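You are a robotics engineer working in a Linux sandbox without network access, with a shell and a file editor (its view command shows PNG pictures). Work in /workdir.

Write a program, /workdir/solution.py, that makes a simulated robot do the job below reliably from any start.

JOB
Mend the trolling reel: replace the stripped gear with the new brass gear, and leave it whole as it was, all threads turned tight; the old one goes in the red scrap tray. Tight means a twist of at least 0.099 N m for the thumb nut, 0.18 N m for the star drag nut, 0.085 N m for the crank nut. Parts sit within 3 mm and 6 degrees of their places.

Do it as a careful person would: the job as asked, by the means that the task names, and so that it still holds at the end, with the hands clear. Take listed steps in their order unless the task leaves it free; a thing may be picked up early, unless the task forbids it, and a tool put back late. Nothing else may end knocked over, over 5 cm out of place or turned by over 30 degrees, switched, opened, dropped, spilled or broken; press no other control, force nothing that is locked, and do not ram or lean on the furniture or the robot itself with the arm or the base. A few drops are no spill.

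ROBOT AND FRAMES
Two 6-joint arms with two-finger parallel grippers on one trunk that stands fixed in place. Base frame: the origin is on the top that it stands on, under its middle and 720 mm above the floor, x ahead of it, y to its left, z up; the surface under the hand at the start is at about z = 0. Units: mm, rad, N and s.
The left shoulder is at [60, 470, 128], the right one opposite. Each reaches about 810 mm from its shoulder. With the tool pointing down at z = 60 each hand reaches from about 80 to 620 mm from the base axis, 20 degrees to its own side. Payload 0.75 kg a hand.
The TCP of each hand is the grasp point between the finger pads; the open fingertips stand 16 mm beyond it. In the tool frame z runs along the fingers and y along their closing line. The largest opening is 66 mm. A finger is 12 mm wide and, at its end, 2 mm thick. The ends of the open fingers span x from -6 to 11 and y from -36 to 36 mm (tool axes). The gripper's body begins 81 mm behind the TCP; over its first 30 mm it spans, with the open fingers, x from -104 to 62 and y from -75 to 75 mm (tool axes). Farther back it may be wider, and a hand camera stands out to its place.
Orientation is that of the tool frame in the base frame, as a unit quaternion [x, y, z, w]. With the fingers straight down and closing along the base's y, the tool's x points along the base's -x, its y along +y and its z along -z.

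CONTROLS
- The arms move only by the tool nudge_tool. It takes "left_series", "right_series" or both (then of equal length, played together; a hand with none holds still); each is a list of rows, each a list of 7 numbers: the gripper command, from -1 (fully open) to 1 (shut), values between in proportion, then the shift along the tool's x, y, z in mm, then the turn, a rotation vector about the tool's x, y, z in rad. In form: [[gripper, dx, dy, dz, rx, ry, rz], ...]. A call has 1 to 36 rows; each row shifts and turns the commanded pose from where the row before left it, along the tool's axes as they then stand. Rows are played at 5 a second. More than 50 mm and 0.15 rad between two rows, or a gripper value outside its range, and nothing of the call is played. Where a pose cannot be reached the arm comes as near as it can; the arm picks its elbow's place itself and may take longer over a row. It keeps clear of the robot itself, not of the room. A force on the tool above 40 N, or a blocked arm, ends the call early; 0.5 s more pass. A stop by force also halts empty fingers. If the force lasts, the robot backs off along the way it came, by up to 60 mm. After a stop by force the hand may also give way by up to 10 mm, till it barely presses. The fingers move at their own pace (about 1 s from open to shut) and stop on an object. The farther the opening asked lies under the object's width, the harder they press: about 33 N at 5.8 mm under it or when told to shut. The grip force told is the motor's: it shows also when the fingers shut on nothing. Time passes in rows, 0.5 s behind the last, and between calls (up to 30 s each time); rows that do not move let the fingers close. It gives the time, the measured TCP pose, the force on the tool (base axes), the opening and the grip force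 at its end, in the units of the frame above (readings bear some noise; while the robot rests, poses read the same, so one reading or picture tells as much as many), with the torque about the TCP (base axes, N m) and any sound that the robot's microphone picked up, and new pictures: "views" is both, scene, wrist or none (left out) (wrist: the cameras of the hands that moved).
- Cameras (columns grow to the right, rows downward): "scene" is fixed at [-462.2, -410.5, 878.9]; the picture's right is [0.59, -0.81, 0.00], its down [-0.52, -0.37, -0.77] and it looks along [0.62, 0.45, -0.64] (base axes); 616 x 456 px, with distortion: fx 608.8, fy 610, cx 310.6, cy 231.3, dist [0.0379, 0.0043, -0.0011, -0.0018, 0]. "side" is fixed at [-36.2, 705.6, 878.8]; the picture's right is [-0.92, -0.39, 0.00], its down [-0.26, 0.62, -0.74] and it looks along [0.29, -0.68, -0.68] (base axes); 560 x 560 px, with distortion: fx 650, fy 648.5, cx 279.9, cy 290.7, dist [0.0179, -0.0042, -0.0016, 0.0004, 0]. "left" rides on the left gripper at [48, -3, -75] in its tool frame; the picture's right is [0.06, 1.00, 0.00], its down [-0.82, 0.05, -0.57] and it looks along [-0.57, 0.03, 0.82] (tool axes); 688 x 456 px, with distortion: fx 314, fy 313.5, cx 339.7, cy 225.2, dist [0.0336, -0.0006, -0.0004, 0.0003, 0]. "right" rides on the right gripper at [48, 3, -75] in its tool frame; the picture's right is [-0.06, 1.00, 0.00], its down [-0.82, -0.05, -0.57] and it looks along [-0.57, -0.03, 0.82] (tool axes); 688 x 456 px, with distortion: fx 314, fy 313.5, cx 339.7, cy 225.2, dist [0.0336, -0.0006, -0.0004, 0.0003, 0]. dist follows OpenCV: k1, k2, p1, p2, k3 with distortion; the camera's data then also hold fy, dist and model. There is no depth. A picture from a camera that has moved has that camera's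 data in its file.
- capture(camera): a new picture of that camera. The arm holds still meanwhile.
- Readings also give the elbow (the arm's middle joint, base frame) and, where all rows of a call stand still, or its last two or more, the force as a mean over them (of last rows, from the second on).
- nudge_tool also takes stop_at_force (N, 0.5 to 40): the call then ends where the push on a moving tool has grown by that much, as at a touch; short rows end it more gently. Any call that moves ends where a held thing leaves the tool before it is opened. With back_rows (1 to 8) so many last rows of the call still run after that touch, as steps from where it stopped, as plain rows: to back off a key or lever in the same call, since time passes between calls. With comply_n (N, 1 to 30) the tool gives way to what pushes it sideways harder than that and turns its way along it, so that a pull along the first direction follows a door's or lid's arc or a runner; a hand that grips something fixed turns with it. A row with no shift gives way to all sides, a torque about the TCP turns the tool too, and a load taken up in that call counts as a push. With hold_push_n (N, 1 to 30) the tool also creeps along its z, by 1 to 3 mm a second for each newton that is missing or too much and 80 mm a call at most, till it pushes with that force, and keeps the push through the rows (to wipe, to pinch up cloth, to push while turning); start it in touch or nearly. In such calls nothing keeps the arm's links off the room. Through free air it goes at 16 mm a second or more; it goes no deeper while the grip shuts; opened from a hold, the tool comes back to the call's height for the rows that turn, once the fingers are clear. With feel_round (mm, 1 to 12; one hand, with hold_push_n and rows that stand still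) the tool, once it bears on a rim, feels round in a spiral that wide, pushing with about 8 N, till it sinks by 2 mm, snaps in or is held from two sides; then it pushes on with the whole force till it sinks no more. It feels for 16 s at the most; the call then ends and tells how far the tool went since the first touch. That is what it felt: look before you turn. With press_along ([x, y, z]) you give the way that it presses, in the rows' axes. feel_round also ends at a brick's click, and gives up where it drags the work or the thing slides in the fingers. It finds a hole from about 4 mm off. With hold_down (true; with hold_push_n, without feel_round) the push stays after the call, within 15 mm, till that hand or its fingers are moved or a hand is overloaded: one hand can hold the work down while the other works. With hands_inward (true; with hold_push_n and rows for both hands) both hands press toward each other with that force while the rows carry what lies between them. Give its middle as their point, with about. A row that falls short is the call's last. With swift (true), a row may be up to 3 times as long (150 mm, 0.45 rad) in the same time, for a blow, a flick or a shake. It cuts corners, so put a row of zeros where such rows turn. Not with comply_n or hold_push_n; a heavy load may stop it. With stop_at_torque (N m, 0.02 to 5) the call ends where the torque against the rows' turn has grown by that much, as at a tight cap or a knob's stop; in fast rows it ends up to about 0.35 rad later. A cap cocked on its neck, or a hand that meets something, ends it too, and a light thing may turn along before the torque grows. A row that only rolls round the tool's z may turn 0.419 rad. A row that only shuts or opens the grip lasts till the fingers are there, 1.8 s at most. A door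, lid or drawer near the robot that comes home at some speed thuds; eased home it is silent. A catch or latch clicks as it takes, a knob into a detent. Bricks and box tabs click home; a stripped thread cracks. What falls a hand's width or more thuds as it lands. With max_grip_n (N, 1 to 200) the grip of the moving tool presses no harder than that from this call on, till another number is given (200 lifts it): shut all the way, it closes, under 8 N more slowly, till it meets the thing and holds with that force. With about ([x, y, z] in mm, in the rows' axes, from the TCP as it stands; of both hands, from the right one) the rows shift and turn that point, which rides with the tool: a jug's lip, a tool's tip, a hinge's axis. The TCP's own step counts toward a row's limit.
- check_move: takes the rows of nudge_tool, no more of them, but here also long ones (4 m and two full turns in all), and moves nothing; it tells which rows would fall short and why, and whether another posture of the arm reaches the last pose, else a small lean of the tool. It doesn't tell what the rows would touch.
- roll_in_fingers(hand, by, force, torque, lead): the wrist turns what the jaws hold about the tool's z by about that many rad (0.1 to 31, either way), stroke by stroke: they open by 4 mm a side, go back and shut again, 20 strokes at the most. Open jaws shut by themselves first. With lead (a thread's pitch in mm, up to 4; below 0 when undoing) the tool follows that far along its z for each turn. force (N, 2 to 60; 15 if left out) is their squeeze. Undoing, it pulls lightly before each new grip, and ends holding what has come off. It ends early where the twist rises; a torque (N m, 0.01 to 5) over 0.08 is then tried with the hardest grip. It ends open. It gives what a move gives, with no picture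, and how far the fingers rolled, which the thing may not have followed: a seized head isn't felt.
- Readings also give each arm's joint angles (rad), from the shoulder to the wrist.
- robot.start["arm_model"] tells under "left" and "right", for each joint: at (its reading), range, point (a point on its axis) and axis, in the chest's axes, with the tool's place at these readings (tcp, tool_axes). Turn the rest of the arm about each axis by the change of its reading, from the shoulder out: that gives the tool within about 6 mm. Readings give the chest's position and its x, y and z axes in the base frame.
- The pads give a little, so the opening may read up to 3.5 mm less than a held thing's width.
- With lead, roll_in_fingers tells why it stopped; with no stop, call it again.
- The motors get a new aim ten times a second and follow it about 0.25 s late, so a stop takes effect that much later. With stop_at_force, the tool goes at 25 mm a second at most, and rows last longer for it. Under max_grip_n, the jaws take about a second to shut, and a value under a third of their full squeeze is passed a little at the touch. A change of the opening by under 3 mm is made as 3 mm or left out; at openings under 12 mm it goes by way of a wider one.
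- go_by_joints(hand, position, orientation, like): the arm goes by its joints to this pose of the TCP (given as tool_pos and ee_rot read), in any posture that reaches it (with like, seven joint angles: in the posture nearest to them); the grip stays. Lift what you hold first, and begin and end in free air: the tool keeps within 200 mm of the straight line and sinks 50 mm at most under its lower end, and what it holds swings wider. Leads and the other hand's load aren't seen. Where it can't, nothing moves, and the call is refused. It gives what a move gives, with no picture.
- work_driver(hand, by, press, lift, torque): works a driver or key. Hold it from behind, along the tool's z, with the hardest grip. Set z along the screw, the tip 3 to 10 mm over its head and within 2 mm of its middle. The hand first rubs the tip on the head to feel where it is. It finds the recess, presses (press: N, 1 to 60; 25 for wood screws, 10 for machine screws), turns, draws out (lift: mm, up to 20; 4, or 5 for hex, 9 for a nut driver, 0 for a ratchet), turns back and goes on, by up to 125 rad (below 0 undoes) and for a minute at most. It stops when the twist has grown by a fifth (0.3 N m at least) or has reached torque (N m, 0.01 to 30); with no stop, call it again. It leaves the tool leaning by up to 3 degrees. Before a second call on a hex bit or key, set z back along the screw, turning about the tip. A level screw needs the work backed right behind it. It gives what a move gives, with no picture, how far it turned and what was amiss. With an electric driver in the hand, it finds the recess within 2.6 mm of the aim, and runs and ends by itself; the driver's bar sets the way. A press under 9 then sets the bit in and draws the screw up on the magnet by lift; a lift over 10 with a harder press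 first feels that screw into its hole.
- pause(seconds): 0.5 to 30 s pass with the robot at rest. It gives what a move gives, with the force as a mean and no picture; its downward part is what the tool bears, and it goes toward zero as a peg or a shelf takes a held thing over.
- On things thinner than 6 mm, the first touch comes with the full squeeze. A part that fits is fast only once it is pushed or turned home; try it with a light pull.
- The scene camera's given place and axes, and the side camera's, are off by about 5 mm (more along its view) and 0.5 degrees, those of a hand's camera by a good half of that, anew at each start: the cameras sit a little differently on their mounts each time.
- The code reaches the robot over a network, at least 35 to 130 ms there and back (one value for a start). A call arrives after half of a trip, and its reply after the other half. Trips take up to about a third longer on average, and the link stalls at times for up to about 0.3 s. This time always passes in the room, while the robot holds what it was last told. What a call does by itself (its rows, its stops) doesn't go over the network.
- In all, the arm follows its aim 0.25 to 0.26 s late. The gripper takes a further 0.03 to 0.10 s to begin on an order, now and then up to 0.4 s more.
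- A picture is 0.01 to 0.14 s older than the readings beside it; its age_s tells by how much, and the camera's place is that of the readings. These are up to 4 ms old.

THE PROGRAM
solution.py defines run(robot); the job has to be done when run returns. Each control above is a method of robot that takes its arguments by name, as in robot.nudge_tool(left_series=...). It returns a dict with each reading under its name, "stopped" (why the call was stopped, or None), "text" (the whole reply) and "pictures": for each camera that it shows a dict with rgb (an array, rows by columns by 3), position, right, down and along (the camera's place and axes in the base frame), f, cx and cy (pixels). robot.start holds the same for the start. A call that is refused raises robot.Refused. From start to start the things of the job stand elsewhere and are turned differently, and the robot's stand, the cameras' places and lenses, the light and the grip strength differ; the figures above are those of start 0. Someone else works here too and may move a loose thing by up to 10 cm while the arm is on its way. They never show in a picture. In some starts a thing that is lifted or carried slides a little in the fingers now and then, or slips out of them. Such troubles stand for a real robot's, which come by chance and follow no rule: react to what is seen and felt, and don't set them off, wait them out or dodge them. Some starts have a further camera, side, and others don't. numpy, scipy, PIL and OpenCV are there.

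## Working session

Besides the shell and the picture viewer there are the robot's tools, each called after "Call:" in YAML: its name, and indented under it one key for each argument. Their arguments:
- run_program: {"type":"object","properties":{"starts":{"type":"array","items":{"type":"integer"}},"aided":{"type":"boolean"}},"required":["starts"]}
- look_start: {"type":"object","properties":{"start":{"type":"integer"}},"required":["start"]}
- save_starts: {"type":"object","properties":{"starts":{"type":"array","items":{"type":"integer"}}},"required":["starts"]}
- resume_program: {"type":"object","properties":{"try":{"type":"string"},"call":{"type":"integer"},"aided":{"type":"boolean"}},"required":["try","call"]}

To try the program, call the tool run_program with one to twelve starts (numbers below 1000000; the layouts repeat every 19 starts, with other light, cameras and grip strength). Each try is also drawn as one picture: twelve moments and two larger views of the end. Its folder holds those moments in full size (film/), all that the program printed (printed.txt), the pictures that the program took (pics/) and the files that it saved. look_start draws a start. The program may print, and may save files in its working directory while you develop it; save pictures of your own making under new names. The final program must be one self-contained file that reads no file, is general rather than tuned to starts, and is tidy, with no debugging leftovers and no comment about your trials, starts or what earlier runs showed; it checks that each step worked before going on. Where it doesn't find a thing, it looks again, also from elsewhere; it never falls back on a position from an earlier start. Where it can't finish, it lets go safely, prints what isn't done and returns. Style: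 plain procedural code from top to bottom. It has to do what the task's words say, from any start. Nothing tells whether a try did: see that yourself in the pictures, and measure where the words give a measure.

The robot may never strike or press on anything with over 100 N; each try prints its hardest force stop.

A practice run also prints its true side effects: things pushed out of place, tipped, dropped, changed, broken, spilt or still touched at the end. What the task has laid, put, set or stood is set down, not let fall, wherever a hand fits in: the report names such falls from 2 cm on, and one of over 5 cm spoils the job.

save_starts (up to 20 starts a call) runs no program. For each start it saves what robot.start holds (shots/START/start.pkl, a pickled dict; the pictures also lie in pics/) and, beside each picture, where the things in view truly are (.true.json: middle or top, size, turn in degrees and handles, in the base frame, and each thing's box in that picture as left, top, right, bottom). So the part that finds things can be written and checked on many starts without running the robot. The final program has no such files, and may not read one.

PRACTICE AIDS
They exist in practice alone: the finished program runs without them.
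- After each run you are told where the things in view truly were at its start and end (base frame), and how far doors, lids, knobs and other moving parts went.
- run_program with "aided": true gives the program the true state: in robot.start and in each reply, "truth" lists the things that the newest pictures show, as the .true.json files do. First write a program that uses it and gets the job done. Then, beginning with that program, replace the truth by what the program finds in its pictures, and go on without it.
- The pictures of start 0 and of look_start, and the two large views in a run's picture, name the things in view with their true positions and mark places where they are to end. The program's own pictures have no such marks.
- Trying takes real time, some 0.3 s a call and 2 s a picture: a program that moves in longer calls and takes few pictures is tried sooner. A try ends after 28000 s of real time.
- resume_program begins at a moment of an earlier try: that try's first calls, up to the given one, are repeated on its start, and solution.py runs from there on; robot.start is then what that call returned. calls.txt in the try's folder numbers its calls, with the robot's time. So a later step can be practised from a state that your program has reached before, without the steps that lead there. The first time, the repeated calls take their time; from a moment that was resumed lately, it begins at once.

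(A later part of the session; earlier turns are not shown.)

```bash
cd /workdir && cat dev/p62*.py dev/p80*.py
```

```text
# ---------------------------------------------------------------------------------------------
# Taking parts off the reel and putting them back.
# ---------------------------------------------------------------------------------------------

# Aims to try, one after the other, for a part that doesn't go on its pin: along the tool's x and y, and in yaw.
NUDGES = ((0, 0, 0), (1.2, 0, 2), (-1.2, 0, -2), (0, 1, -3), (0, -1, 3))


def seat_height(part):
    return part["seat"][2, 3]


def grip_for(arm, part, wanted_roll):
    """The gripping pose for a part on the reel that is nearest to a wanted roll of the wrist."""
    part["pose"] = facing(arm, turned(part["pose"], part["seat_period"]), part["grip"], wanted_roll)
    return part["pose"] @ part["grip"]


def aim_at(arm, job, part, wanted_roll):
    """grip_for, after a new look."""
    view = look(arm, job, part)
    if not part["round"]:
        sight_on_pin(view, job, part, [part["pose"][2, 3]])
    return grip_for(arm, part, wanted_roll)


def come_to(arm, job, part, wanted_roll):
    """Bring the open fingers from wherever they are round a part on the reel."""
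    set_grip(arm, part["opening"])
    travel(arm, at_travel_height(grip_for(arm, part, wanted_roll)))
    settle(arm, over(part, aim_at(arm, job, part, wanted_roll), 6), 1.0, 2.0)
    settle(arm, aim_at(arm, job, part, wanted_roll), 0.7)
    settle(arm, aim_at(arm, job, part, wanted_roll), 0.5)


def stroke(arm, part, angle, pace=0.4, **options):
    """Turn a gripped nut with the wrist. False if the turn was stopped."""
    before = arm["joints"][5]
    done = roll(arm, angle, pace, **options)
    turn = arm["joints"][5] - before
    part["pose"] = raised(part["pose"] @ frame(yaw=-np.degrees(turn)), -part["pitch"] * turn / (2 * np.pi))
    part["pose"][2, 3] = np.clip(part["pose"][2, 3], seat_height(part), part["thread"])
    return done


def comes_away(arm):
    """Pull lightly on what the fingers hold."""
    free = swing(arm, 9, 2) > 5
    ease(arm)
    return free


def shift_grip(arm, job, part, wanted_roll):
    """Open the fingers round a nut and roll them back for another stroke."""
    set_grip(arm, part["opening"])
    roll(arm, roll_for(arm, grip_for(arm, part, wanted_roll)) - arm["joints"][5])
    settle(arm, grip_for(arm, part, wanted_roll) if part["round"] else aim_at(arm, job, part, wanted_roll), 0.7, 1.5)


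def unscrew(arm, job, part):
    for count in range(14):
        close_on(arm, part, 20 if count else 40)
        if stroke(arm, part, -ROLL_LIMIT - arm["joints"][5]):
            take_hold(arm, part)
            if comes_away(arm):
                set_grip(arm, 0)
                return
        part["place"], arm["load"] = "reel", None
        shift_grip(arm, job, part, ROLL_LIMIT)
    raise RuntimeError(f"the {part['name']} does not come off")


def draw_off(arm, job, part):
    """Lift the held part along its pin till it is clear of it."""
    for _ in range(12):
        pose = pose_held(arm)
        if pose[2, 3] > part["clear"] + 4:
            return
        aim = on_axis(job, part, min(pose[2, 3] + 20, part["clear"] + 10), yaw_of(pose))
        move(arm, aim @ inverse(part["held"]), 4, free=False)
    raise RuntimeError(f"the {part['name']} sticks on its pin")


def take_off(arm, job, part):
    come_to(arm, job, part, ROLL_LIMIT if part["pitch"] else 0.0)
    if part["pitch"]:
        unscrew(arm, job, part)
    else:
        close_on(arm, part, 40)
        take_hold(arm, part)
    draw_off(arm, job, part)


def line_up(arm, job, part, pose):
    """Hold a part 3 mm over a pose on its pin, so that the shoulder alone can lower it there."""
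    for _ in range(4):
        settle(arm, swung_up(arm, pose @ inverse(part["held"]), 3), 0.35, 0.8)
        if not inspect_held(arm, job, part):
            raise RuntimeError(f"the {part['name']} has shifted in the fingers")
        if miss(arm, swung_up(arm, pose @ inverse(part["held"]), 3))[0] < 0.6:
            return


def slide_down(arm, job, part, yaw, height):
    """Lower a part along its pin to a height; where it hangs up, shake it. False if it stays up."""
    hung = 0
    while pose_held(arm)[2, 3] > height + 1.2 and hung < 3:
        before = pose_held(arm)[2, 3]
        aim = max(before - 10, height - 3)
        move(arm, on_axis(job, part, aim, yaw) @ inverse(part["held"]), 2.5, free=False)
        if pose_held(arm)[2, 3] > max(aim + 4, height + 1.2):
            swing(arm, -5)
            shake(arm, arm["command"], 2.0)
            ease(arm)
        hung = hung + 1 if pose_held(arm)[2, 3] > before - 2 else 0
    return pose_held(arm)[2, 3] < height + 4


def start_thread(arm, job, part):
    """Give a nut on its pin a first turn. True if it then holds against a pull."""
    part["pose"] = on_axis(job, part, part["thread"], yaw_of(pose_held(arm)))
    stroke(arm, part, ROLL_LIMIT - arm["joints"][5], 0.2)
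    return not comes_away(arm)


def put_on(arm, job, part):
    """Bring the held part down its pin: a nut till its thread has taken, another to its seat. Ends open."""
    seat = facing(arm, turned(job["reel"] @ part["seat"], part["seat_period"]), inverse(part["held"]),
                  -ROLL_LIMIT if part["pitch"] else 0.0)
    yaw, guided = yaw_of(seat), part["gate"] < part["clear"]
    travel(arm, at_travel_height(seat @ inverse(part["held"])))
    inspect_held(arm, job, part)
    if guided:
        line_up(arm, job, part, on_axis(job, part, part["clear"], yaw))
        slide_down(arm, job, part, yaw, part["gate"] + 6)
    for x, y, turn in NUDGES:
        shift = frame(tool_pose(arm)[:3, :2] @ (x, y))
        line_up(arm, job, part, shift @ on_axis(job, part, part["gate"], yaw + turn))
        if swing(arm, -9) < -8 and not guided:
            swing(arm, -4)
        down = not guided or slide_down(arm, job, part, yaw + turn, part.get("thread", seat_height(part)))
        if down and (not part["pitch"] or start_thread(arm, job, part)):
            let_go(arm, part, "reel")
            part["pose"] = on_axis(job, part, part.get("thread", seat_height(part)) - part["pitch"], yaw_of(part["pose"]))
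            return
        swing(arm, 5)
    raise RuntimeError(f"the {part['name']} does not go on")


def tighten(arm, job, part):
    """Turn a nut in small steps with the hardest grip, taken anew now and then. True once it has its twist."""
    for count in range(7):
        shift_grip(arm, job, part, min(arm["joints"][5], ROLL_LIMIT - 1.1))
        close_on(arm, part, 200)
        twists = []
        for _ in range(12):
            stroke(arm, part, 0.025)
            twists.append(twist_read(arm) - arm["friction"])
            if len(twists) >= 4 and np.mean(twists[-4:]) > part["twist"]:
                ease(arm)
                return True
        if count and np.mean(twists) < 0.04:
            break
    return False


def screw_down(arm, job, part):
    """Run a nut that the fingers are round down its thread, slowly near its seat, and tighten it."""
    for _ in range(16):
        shift_grip(arm, job, part, -ROLL_LIMIT)
        close_on(arm, part, 25)
        pace = 0.1 if part["pose"][2, 3] < seat_height(part) + 2.3 * part["pitch"] else 0.3
        if not stroke(arm, part, ROLL_LIMIT - arm["joints"][5], pace, stop_at_torque=0.1) and tighten(arm, job, part):
            set_grip(arm, part["opening"])
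            return
    raise RuntimeError(f"the {part['name']} does not come tight")


def check_seated(arm, job, part):
    """Rise from a part on the reel and see that it sits in its place."""
    move(arm, over(part, tool_pose(arm), 6), 6)
    seat = job["reel"] @ part["seat"]
    if not sight_on_pin(look(arm, job, part), job, part, seat[2, 3] + np.arange(0, 12, 2)):
        part["place"] = "lost"
        raise RuntimeError(f"the {part['name']} does not show on the reel")
    if part["pose"][2, 3] > seat[2, 3] + 2.5:
        raise RuntimeError(f"the {part['name']} is not down on its seat")
    part["pose"] = on_axis(job, part, seat[2, 3], yaw_of(part["pose"]))


# ---------------------------------------------------------------------------------------------
# The steps of the job. Each starts from wherever its part is, so it can be tried again.
# ---------------------------------------------------------------------------------------------


def fetch(job, part, hand):
    """Get a part into a hand; what that hand doesn't reach, the other one first puts where both do."""
    if not reaches(job["arms"][hand], part["pose"][:3, 3]):
        other = switch_to(job, "left" if hand == "right" else "right")
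        spot = free_spot(other, job, part, shared=True)
        (take_off if part["place"] == "reel" else pick_up)(other, job, part)
        set_down(other, job, part, spot, "bench")
    arm = switch_to(job, hand)
    (take_off if part["place"] == "reel" else pick_up)(arm, job, part)
    return arm


def park(job, part):
    if part["place"] == "reel":
        spot = free_spot(job["arms"]["right"], job, part)
        set_down(fetch(job, part, "right"), job, part, spot, "bench")
    del part["spot"]


def in_tray(job, part):
    x, y, _ = carry(inverse(job["parts"][-1]["pose"]), part["pose"][:3, 3])
    return abs(x) < 42 and abs(y) < 29


def scrap(job, part):
    tray = job["parts"][-1]
    if part["place"] == "bench" and in_tray(job, part):
        return
    arm = fetch(job, part, "right" if reaches(job["arms"]["right"], tray["pose"][:3, 3]) else "left")
    search(job, tray)
    travel(arm, raised(best_grip(arm, job, part, tray["pose"]) @ inverse(part["held"]), 110))
    confirm(arm, job, tray, 25, 90)
    set_down(arm, job, part, best_grip(arm, job, part, raised(tray["pose"], TRAY_FLOOR)), "tray")


def refit(job, part):
    arm = job["arms"]["right"]
    on_thread = part["place"] == "reel" and part["pitch"] and part["pose"][2, 3] < part["thread"] + 1
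    if on_thread:
        come_to(switch_to(job, "right"), job, part, -ROLL_LIMIT)
    else:
        put_on(fetch(job, part, "right"), job, part)
    if part["pitch"]:
        screw_down(arm, job, part)
    check_seated(arm, job, part)


def free_hand(job):
    """Empty the working hand without letting anything fall, and raise it."""
    arm = job["arm"]
    part = arm["load"]
    ease(arm)
    if part:
        pose = pose_held(arm)
        on_pin = length(pose[:2, 3] - (job["reel"] @ part["seat"])[:2, 3]) < 12 and pose[2, 3] < part["clear"] + 4
        if on_pin and not comes_away(arm):
            let_go(arm, part, "lost")
        else:
            if on_pin:
                draw_off(arm, job, part)
            set_down(arm, job, part, free_spot(arm, job, part), "bench")
    set_grip(arm, min(FULL_OPENING, max(arm["width"] + 10, 25)))
    move(arm, at_travel_height(tool_pose(arm)), 10)


def persist(job, step, part):
    """Do a step. After a trouble, free the hand, find the part anew and try again."""
    for attempt in range(8):
        try:
            if attempt:
                free_hand(job)
            if part["place"] not in ("reel", "bench"):
                search(job, part)
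            step(job, part)
            return
        except RuntimeError as trouble:
            print(f"Trouble: {trouble}.")
            if job["arm"]["load"] is None and part["place"] != "lost":
                if part["place"] in job["arms"]:
                    part["pose"] = tool_pose(job["arm"]) @ part["held"]
                part["place"] = "lost"
    raise RuntimeError(f"giving up on the {part['name']}")


def run(robot):
    arms = {hand: make_arm(robot, hand) for hand in ("left", "right")}
    job = {"arms": arms, "arm": arms["left"], "parts": make_parts()}
    *covering, old_gear, new_gear, _ = job["parts"]
    steps = ([(park, part) for part in covering] + [(scrap, old_gear)]
             + [(refit, part) for part in [new_gear, *covering[::-1]]])
    try:
        survey(job)
        while steps:
            persist(job, *steps[0])
            steps.pop(0)
        print("The reel is mended, and the old gear is in the scrap tray.")
    except (RuntimeError, robot.Refused) as trouble:
        print(f"Stopped: {trouble}. Not done: " + ", ".join(f"{step.__name__} {part['name']}" for step, part in steps))
    try:
        free_hand(job)
        withdraw(job["arm"])
    except (RuntimeError, robot.Refused) as trouble:
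        print(f"The hand is not clear: {trouble}.")
```

```bash
cd /workdir && cat dev/p20*.py dev/p25*.py dev/p27*.py dev/p44*.py dev/p52*.py dev/p70*.py
```

```text
# ---------------------------------------------------------------------------------------------
# Shapes: each thing is a list of solids. A solid is a unit cone or box under an affine map,
# with a colour and the edges worth looking for (t: top rim, b: bottom rim, s: sides).
# ---------------------------------------------------------------------------------------------


def solid(is_round, half_x, half_y, low, high, colour, edges, at=(0, 0), yaw=0.0, taper=1.0):
    place = frame((at[0], at[1], low), yaw) @ np.diag([half_x, half_y, high - low, 1.0])
    return {"round": is_round, "place": place, "taper": taper, "colour": colour, "edges": edges}


def disc(radius, low, high, colour, edges="", at=(0, 0), top=None):
    return solid(True, radius, radius, low, high, colour, edges, at, taper=(top or radius) / radius)


def block(half_x, half_y, low, high, colour, edges="", at=(0, 0)):
    return solid(False, half_x, half_y, low, high, colour, edges, at)


def placed(shape, pose):
    return [{**piece, "place": pose @ piece["place"]} for piece in shape]


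# Ranges of log red/green, log blue/green and log brightness, each against the bench.
COLOURS = {"wood": ((0.27, 0.37), (-0.26, -0.14), (-0.8, -0.05)),
           "brown": ((0.21, 0.33), (-0.24, -0.08), (-1.4, -0.5)),
           "red": ((0.7, 1.7), (0.0, 0.22), (-1.5, 0.05)),
           "blue": ((-0.55, -0.15), (0.45, 0.9), (-1.2, 0.2)),
           "gold": ((0.26, 0.43), (-0.95, -0.42), (-1.1, 0.35)),
           "black": ((0.06, 0.18), (0.03, 0.16), (-2.2, -0.75)),
           "steel": ((0.08, 0.16), (0.08, 0.17), (-0.7, 0.7)),
           "paper": ((0.12, 0.19), (0.02, 0.08), (-0.35, 0.45)),
           "bench": ((-0.03, 0.03), (-0.03, 0.03), (-0.9, 0.4))}
VIVID = ("wood", "brown", "red", "blue", "gold", "black")


def gear_shape(colour):
    return [disc(14.3, 0, 12, colour, "t"), disc(8.8, 12, 16, colour, "t"), disc(5.8, 16, 16.05, "hole", "t")]


# The reel's frame is on the bench under the shaft, with x toward the reel's middle. A part's is at its foot.
SIDES = (-1, 1)
REEL = [block(59.7, 74.1, 0, 12.5, "wood", "t", (20, 0)),
        *[block(24.9, 7.4, 12.5, 30.6, "wood", "tb", (20, 50 * y)) for y in SIDES],
        *[disc(3.1, 12.5, 16.7, "shiny", "tb", (20 + 50 * x, 64.6 * y)) for x in SIDES for y in SIDES],
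        *[disc(2.4, 30.6, 33.8, "shiny", "tb", (20 + 14 * x, 50 * y)) for x in SIDES for y in SIDES],
        disc(41.9, 12.5, 84, "shiny", "t", (20, 0)), disc(4.5, 84, 96, "pin", "", (20, 0)),
        block(3, 36, 45, 60, "shiny", "", (73, 0)), block(6, 11, 45, 60, "shiny", "", (66, 0)),
        disc(4.9, 84, 137, "pin", "s"), block(3, 4.4, 137, 144, "pin"), disc(2.8, 144, 153, "pin", "s"),
        disc(2.8, 153, 154, "pin", "ts", top=1.7),
        *[disc(2.3, 84, 112.4, "pin", "s", (28, 31 * y)) for y in SIDES],
        *[disc(2.3, 112.4, 113, "pin", "t", (28, 31 * y), 1.35) for y in SIDES]]
COVER = [disc(41.7, 18, 20, "red", "t", (20, 0)), disc(41.7, 0, 18, "shiny", "", (20, 0)),
         disc(14.65, 20, 32, "red", "tb"), disc(6.15, 32, 32.05, "hole", "t"),
         *[disc(3.35, 20, 20.05, "hole", "t", (28, 31 * y)) for y in SIDES]]
THUMB_NUT = [disc(7.8, 0, 16.8, "shiny"), disc(7.8, 16.8, 18.2, "shiny", top=6.7), disc(6.7, 18.2, 18.3, "steel", "t")]
STAR = [*[solid(True, 12.7, 6.1, 6.4, 14, "gold", "tb", carry(frame(yaw=72 * k), (-14, 0, 0)), 72 * k) for k in range(5)],
        disc(9, 0, 6.4, "gold"), disc(5.5, 14, 14.05, "hole", "t")]
CRANK = [disc(10, 0, 7.9, "shiny"), disc(10, 7.9, 8, "steel", "t"), block(7, 51.7, 2, 6, "steel", "t"),
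         *[disc(8.7, 6, 29, "black", "s", (0, 43.9 * y)) for y in SIDES],
         *[disc(8.7, 29, 33, "black", "tbs", (0, 43.9 * y), 6.4) for y in SIDES]]
CRANK_NUT = [disc(8.85, 0, 13, "blue", "bs"), disc(8.85, 13, 15, "blue", "ts", top=7.15)]
TRAY_FLOOR = 4
TRAY = [block(50, 37, 0, TRAY_FLOOR, "red"), *[block(2.5, 42, 0, 26, "red", "t", (52.5 * x, 0)) for x in SIDES],
        *[block(50, 2.5, 0, 26, "red", "t", (0, 39.5 * y)) for y in SIDES]]
LEAFLET = [block(6.7, 210, 0, 26.5 * (k + 0.5), "paper", "", (13.4 * (k + 0.5), 0)) for k in range(10)]
POST = [disc(46, 0, 50, "shiny"), disc(32, 50, 400, "shiny", "", (-8, 0))]


def camera_mount(arm):
    return FINGERTIPS @ twist(arm["errors"][15:]) @ inverse(FINGERTIPS) @ arm["mount"]


def hand_view(arm):
    """A new picture of a hand's camera, with the camera's estimated true pose."""
    play(arm, [arm["command"]], views="wrist")
    view = make_view(arm["reply"]["pictures"][arm["hand"]], tool_pose(arm) @ camera_mount(arm), arm["bench"])
    view["blind"] = finger_mask(view, arm["mount"], arm["width"])
    return view


def error_slopes(arm, pivot):
    """How the camera, taken as turning about a pivot, moves with each of the arm's errors."""
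    tool, tips = tool_pose(arm), tips_of(arm)
    joints, mount = forward(arm["chain"], arm["joints"] + joint_errors(arm))[1], np.kron(np.eye(2), tool[:3, :3])
    joints[:3] += np.cross(joints[3:].T, pivot - tool[:3, 3]).T
    mount[:3] += np.cross(mount[3:].T, pivot - tips).T
    return np.hstack([joints, joints, np.eye(6)[:, :3], mount])


def correct(arm, view, pivot, motion, covariance):
    """Kalman step on the arm's errors: fixed things appear in a view as if they had made a motion."""
    slopes = error_slopes(arm, pivot[:3, 3])
    gain = arm["doubt"] @ slopes.T @ np.linalg.inv(slopes @ arm["doubt"] @ slopes.T + covariance)
    arm["errors"] += gain @ gap_between(pivot, inverse(motion) @ pivot)
    arm["doubt"] -= gain @ slopes @ arm["doubt"]
    view["pose"] = tool_pose(arm) @ camera_mount(arm)


def calibrate(arm, view, landmarks, others, pivot):
    """Correct the arm's errors, and the view's pose, by the edges of fixed things. False if they don't show."""
    slopes = error_slopes(arm, pivot[:3, 3])
    sigma = np.sqrt(np.diag(slopes @ arm["doubt"] @ slopes.T)) * 1.5 + spread(1.0, 0.4)
    fit = fit_solids(view, landmarks, others, pivot, sigma, (20, 12, 6, 3, 2) if sigma[:3].max() > 7 else (10, 5, 3, 2))
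    if fit["share"] < 0.5 or fit["matched"] < 40:
        return False
    correct(arm, view, pivot, fit["motion"], fit["covariance"] * 4 + np.diag(spread(0.1, 0.1) ** 2))
    return True


# ---------------------------------------------------------------------------------------------
# Keeping track. The job's record holds the arms, the poses of the reel and the leaflet, and the
# parts. A part's place is the reel, the bench, the tray, a hand (left or right), or lost.
# ---------------------------------------------------------------------------------------------


def solids_of(job, places, without=None):
    return [piece for part in job["parts"] if part["place"] in places and part is not without
            for piece in placed(part["shape"], part["pose"])]


def scenery(job, without=None):
    fixtures = placed(REEL, job["reel"]) + POST + placed(LEAFLET, job["leaflet"])
    return fixtures + solids_of(job, ("reel", "bench", "tray"), without)


def pose_held(arm):
    return tool_pose(arm) @ arm["load"]["held"]


def calibrate_on_reel(arm, job, view, without=None):
    """Calibrate on the reel and the parts on it, but for one that is being worked on."""
    landmarks = placed(REEL, job["reel"]) + solids_of(job, ("reel",), without)
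    others = solids_of(job, ("bench", "tray", arm["hand"]))
    if without and without["place"] == "reel":
        others += placed(without["shape"], without["pose"])
    return calibrate(arm, view, landmarks, others, frame(carry(job["reel"], (20, 0, 110))))


def look(arm, job, without=None):
    """A new view from a hand. Only over the reel does enough of it show to calibrate on."""
    view = hand_view(arm)
    if arm["load"]:
        arm["load"]["pose"] = pose_held(arm)
    if length(tips_of(arm)[:2] - carry(job["reel"], (20, 0, 0))[:2]) < 70:
        calibrate_on_reel(arm, job, view, without)
    return view


def fit_part(view, job, part, pose, shift, turn):
    """Refine a guess at a part's pose, which is good to a shift and a turn in the axes of the tool that grips it.
    Returns the share of its edges that the view has, and the pose."""
    sigma = spread(shift, (0.2, 0.2, 0.01) if part["round"] else turn)
    others = scenery(job, part) + solids_of(job, job["arms"], part)
    fit = fit_solids(view, placed(part["shape"], pose), others, pose @ part["grip"] @ FINGERTIPS, sigma)
    return fit["share"] * min(1.0, fit["matched"] / 20), fit["motion"] @ pose


def yaws_of(part, within):
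    """The yaws to try for a part that may have turned by so much."""
    half = 0 if part["round"] else min(within, part["period"] / 2)
    return yaw_of(part["pose"]) + np.arange(-(half // 6), half // 6 + 1) * 6.0


def same_outline(part, pose, yaws):
    """The poses that colour can't tell from a given one: the cover is one red disc, wherever its boss lies."""
    if part["period"] < 360:
        return [pose]
    middle = frame(part["shape"][0]["place"][:3, 3] * (1, 1, 0))
    return [frame((pose @ middle)[:3, 3], yaw) @ inverse(middle) for yaw in yaws[::2]]


def sight(view, job, part, middle, reach, within, least=0.45):
    """Look for an upright part within reach of a point. If at least a share of its edges shows, its pose is noted."""
    step, yaws = max(1.0, length(view["pose"][:3, 3] - middle) / 150), yaws_of(part, within)
    known = [other["pose"][:2, 3] for other in job["parts"][:-1] if other is not part and other["place"] == "bench"]
    best, found = least, None
    for match, guess in locate([view], part["shape"], middle, reach, yaws, step, 4):
        if match > 0.4 and all(length(guess[:2, 3] - place) > 12 for place in known):
            for start in same_outline(part, guess, yaws):
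                share, pose = fit_part(view, job, part, start, (3, 3, 0.1), (0.2, 0.2, 6))
                if share > best:
                    best, found = share, frame(pose[:3, 3], yaw_of(pose))
    if found is not None:
        part["pose"] = found
    return found is not None


def on_axis(job, part, height, yaw):
    """A part's pose on its pin."""
    return frame((*(job["reel"] @ part["seat"])[:2, 3], height), yaw)


def sight_on_pin(view, job, part, heights):
    """Look for a part at these heights on its pin. If it shows, its pose is noted."""
    match, guess = max((locate([view], part["shape"], on_axis(job, part, height, 0)[:3, 3], 0, yaws_of(part, 36), 1.0)[0]
                        for height in heights), key=lambda option: option[0])
    share, pose = fit_part(view, job, part, guess, (0.3, 0.3, 2), (0.3, 0.3, 6))
    if match + share > 0.85:
        part["pose"] = on_axis(job, part, pose[2, 3], yaw_of(pose))
    return match + share > 0.85


def inspect_held(arm, job, part):
    """Measure how a part lies in the fingers. False if it doesn't show near where they gripped it."""
    view = look(arm, job)
    share, pose = fit_part(view, job, part, tool_pose(arm) @ part["gripped"],
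                           (2, 0.5, 0.1 if part["round"] else 1.5), (0.5, 1.5, 3))
    if share > 0.3:
        part["held"] = inverse(tool_pose(arm)) @ pose
    return share > 0.3


# ---------------------------------------------------------------------------------------------
# Getting to know the scene and the arms.
# ---------------------------------------------------------------------------------------------


def side_of(arm):
    return 1 if arm["hand"] == "left" else -1


def withdraw(arm):
    """Take a hand up and out to its own side."""
    here = tool_pose(arm)
    move(arm, raised(here, max(0.0, 340 - here[2, 3])))
    move(arm, tips_at((270, 440 * side_of(arm), 325), 0), lowest=340)


def lookout(arm, job, offset, height, yaw):
    """A pose over a place beside the reel; the offset's y and the yaw are mirrored to the arm's own side."""
    place = job["reel"][:2, 3] + (offset[0], offset[1] * side_of(arm))
    return tips_at((*place, height), -yaw * side_of(arm))


def whole_reel(job):
    """The reel with the parts that are on it, in its own frame."""
    return REEL + [piece for part in job["parts"] if part["place"] == "reel"
                   for piece in placed(part["shape"], part["seat"])]


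def find_reel(job):
    match, job["reel"] = locate(job["views"], whole_reel(job), (150, 0, 0), (200, 350), np.arange(-180, 180, 15), 4)[0]
    if match < 0.22:
        raise RuntimeError("the reel is not in sight")
    for part in job["parts"]:
        part["pose"] = job["reel"] @ part["seat"]


def get_bearings(arm, job):
    """Find a hand's camera on its mount, and calibrate the arm on the reel. Returns the views taken."""
    set_grip(arm, FULL_OPENING)
    for offset, yaw in (((60, 150), 60), ((20, 200), 90), ((100, 220), 30)):
        move(arm, lookout(arm, job, offset, 290, yaw))
        play(arm, [arm["command"]], views="wrist")
        picture = arm["reply"]["pictures"][arm["hand"]]
        arm["bench"] = make_view(picture)["bench"]
        arm["mount"] = find_mount(picture, forward(arm["chain"], arm["joints"])[0], arm["width"])
        if arm["mount"] is not None:
            break
    else:
        raise RuntimeError(f"the {arm['hand']} camera does not show the fingers")
    views, pivot = [], frame(carry(job["reel"], (20, 0, 60)))
    for offset, height, yaw in (((30, 130), 220, 80), ((0, 200), 230, 120), ((110, 190), 220, 150), ((70, 120), 200, 20)):
        if not in_reach(arm, lookout(arm, job, offset, height, yaw)):
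            continue
        move(arm, lookout(arm, job, offset, height, yaw))
        for _ in range(0 if views else 2):
            view = hand_view(arm)
            yaws = yaw_of(job["reel"]) + np.arange(-15, 16, 5)
            seen = locate([view], whole_reel(job), job["reel"][:3, 3], 70, yaws, 2.5)[0][1]
            correct(arm, view, pivot, seen @ inverse(job["reel"]), np.diag(spread((3, 3, 12), (4, 4, 2)) ** 2))
        view = hand_view(arm)
        views += [view] * calibrate_on_reel(arm, job, view)
    if len(views) < 2:
        raise RuntimeError(f"the {arm['hand']} camera does not show the reel")
    return views


def switch_to(job, hand):
    """Make one hand the working one, with the other out of its way. Returns its arm."""
    arm = job["arms"][hand]
    if job["arm"] is not arm:
        withdraw(job["arm"])
        job["arm"] = arm
    if not arm.get("knows_reel"):
        job["views"] += get_bearings(arm, job)
        arm["knows_reel"] = True
    return arm


def watch_posts(arm, job, place):
    """Poses from which a hand's camera sees the bench, each with the point that it looks at; first those on a place."""
    points, shoulder, posts = obstacles(job), arm["chain"]["points"][0, :2], []
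    for middle in [place[:2], *pixel_grid((50, -390), (291, 391), 120).reshape(-1, 2)]:
        for turn in (0, 70, -70):
            yaw = np.degrees(np.arctan2(*(middle - shoulder)[::-1])) + turn
            spot = carry(frame((*middle, 0), yaw), (-20, 0, 0))
            pose = tips_at((*spot[:2], min(TRAVEL_HEIGHT, ceiling(arm, spot)) - 16), yaw)
            if pose[2, 3] > 120 and length(spot[:2] - shoulder) > 160 and clearance(pose, FULL_OPENING, points) > 15:
                posts.append((length(middle - place[:2]) + abs(turn), pose, np.r_[middle, 0]))
    return [post[1:] for post in sorted(posts, key=lambda post: post[0])]


def search(job, part):
    """Look for a lost thing: on its pin if it was last near that, then on the bench, from more and more sides."""
    arm, last, seat = job["arm"], part["pose"][:3, 3].copy(), job["reel"] @ part["seat"]
    if not arm["load"]:
        set_grip(arm, FULL_OPENING)
    if length(last[:2] - seat[:2, 3]) < 40 and last[2] > 60:
        travel(arm, at_travel_height(facing(arm, turned(seat, 90), part["grip"], 0.0) @ part["grip"]))
        if sight_on_pin(look(arm, job), job, part, np.arange(seat[2, 3], part["clear"] + 2, 2)):
            part["place"] = "reel"
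            return
    for pose, middle in watch_posts(arm, job, last)[:16]:
        if in_reach(arm, pose):
            travel(arm, pose)
            if sight(look(arm, job), job, part, middle, 200, 180):
                part["place"] = "bench"
                return
    raise RuntimeError(f"the {part['name']} is nowhere to be seen")


def survey(job):
    """Find the reel, the leaflet, the tray and the new gear, get to know the right arm, and keep a spot on the
    bench for each part that is to come off, the largest first."""
    pictures = job["arm"]["robot"].start["pictures"]
    job["views"] = [make_view(pictures[name]) for name in ("scene", "side") if name in pictures]
    fixed = len(job["views"])
    find_reel(job)
    arm = switch_to(job, "right")
    arm["friction"] = wrist_friction(arm)
    foot = LEAFLET[:2] + [block(23, 230, -1, 0, "bench", "", (3, 0))]
    job["leaflet"] = locate(job["views"], foot, (330, -100, 0), (200, 250), np.arange(-40, 41, 2.5), 5)[0][1]
    gear, tray = job["parts"][-2:]
    tray["pose"] = locate(job["views"], TRAY, (150, 0, 0), (200, 400), np.arange(0, 180, 10), 4)[0][1]
    gear["pose"] = locate(job["views"], gear["shape"], (150, 0, 0), (200, 400), [0], 3)[0][1]
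    for part in (tray, gear):
        if any(sight(view, job, part, np.array([150, 0, 0]), (200, 400), 90) for view in job["views"][:fixed - 1:-1]):
            part["place"] = "bench"
        elif part is tray and not reaches(arm, tray["pose"][:3, 3]):
            part["place"] = "bench"
        else:
            search(job, part)
    for part in sorted(job["parts"][:6], key=lambda part: -np.ptp(rim_points(part["shape"])[:, :2], axis=0).prod()):
        part["spot"] = free_spot(arm, job, part)
```

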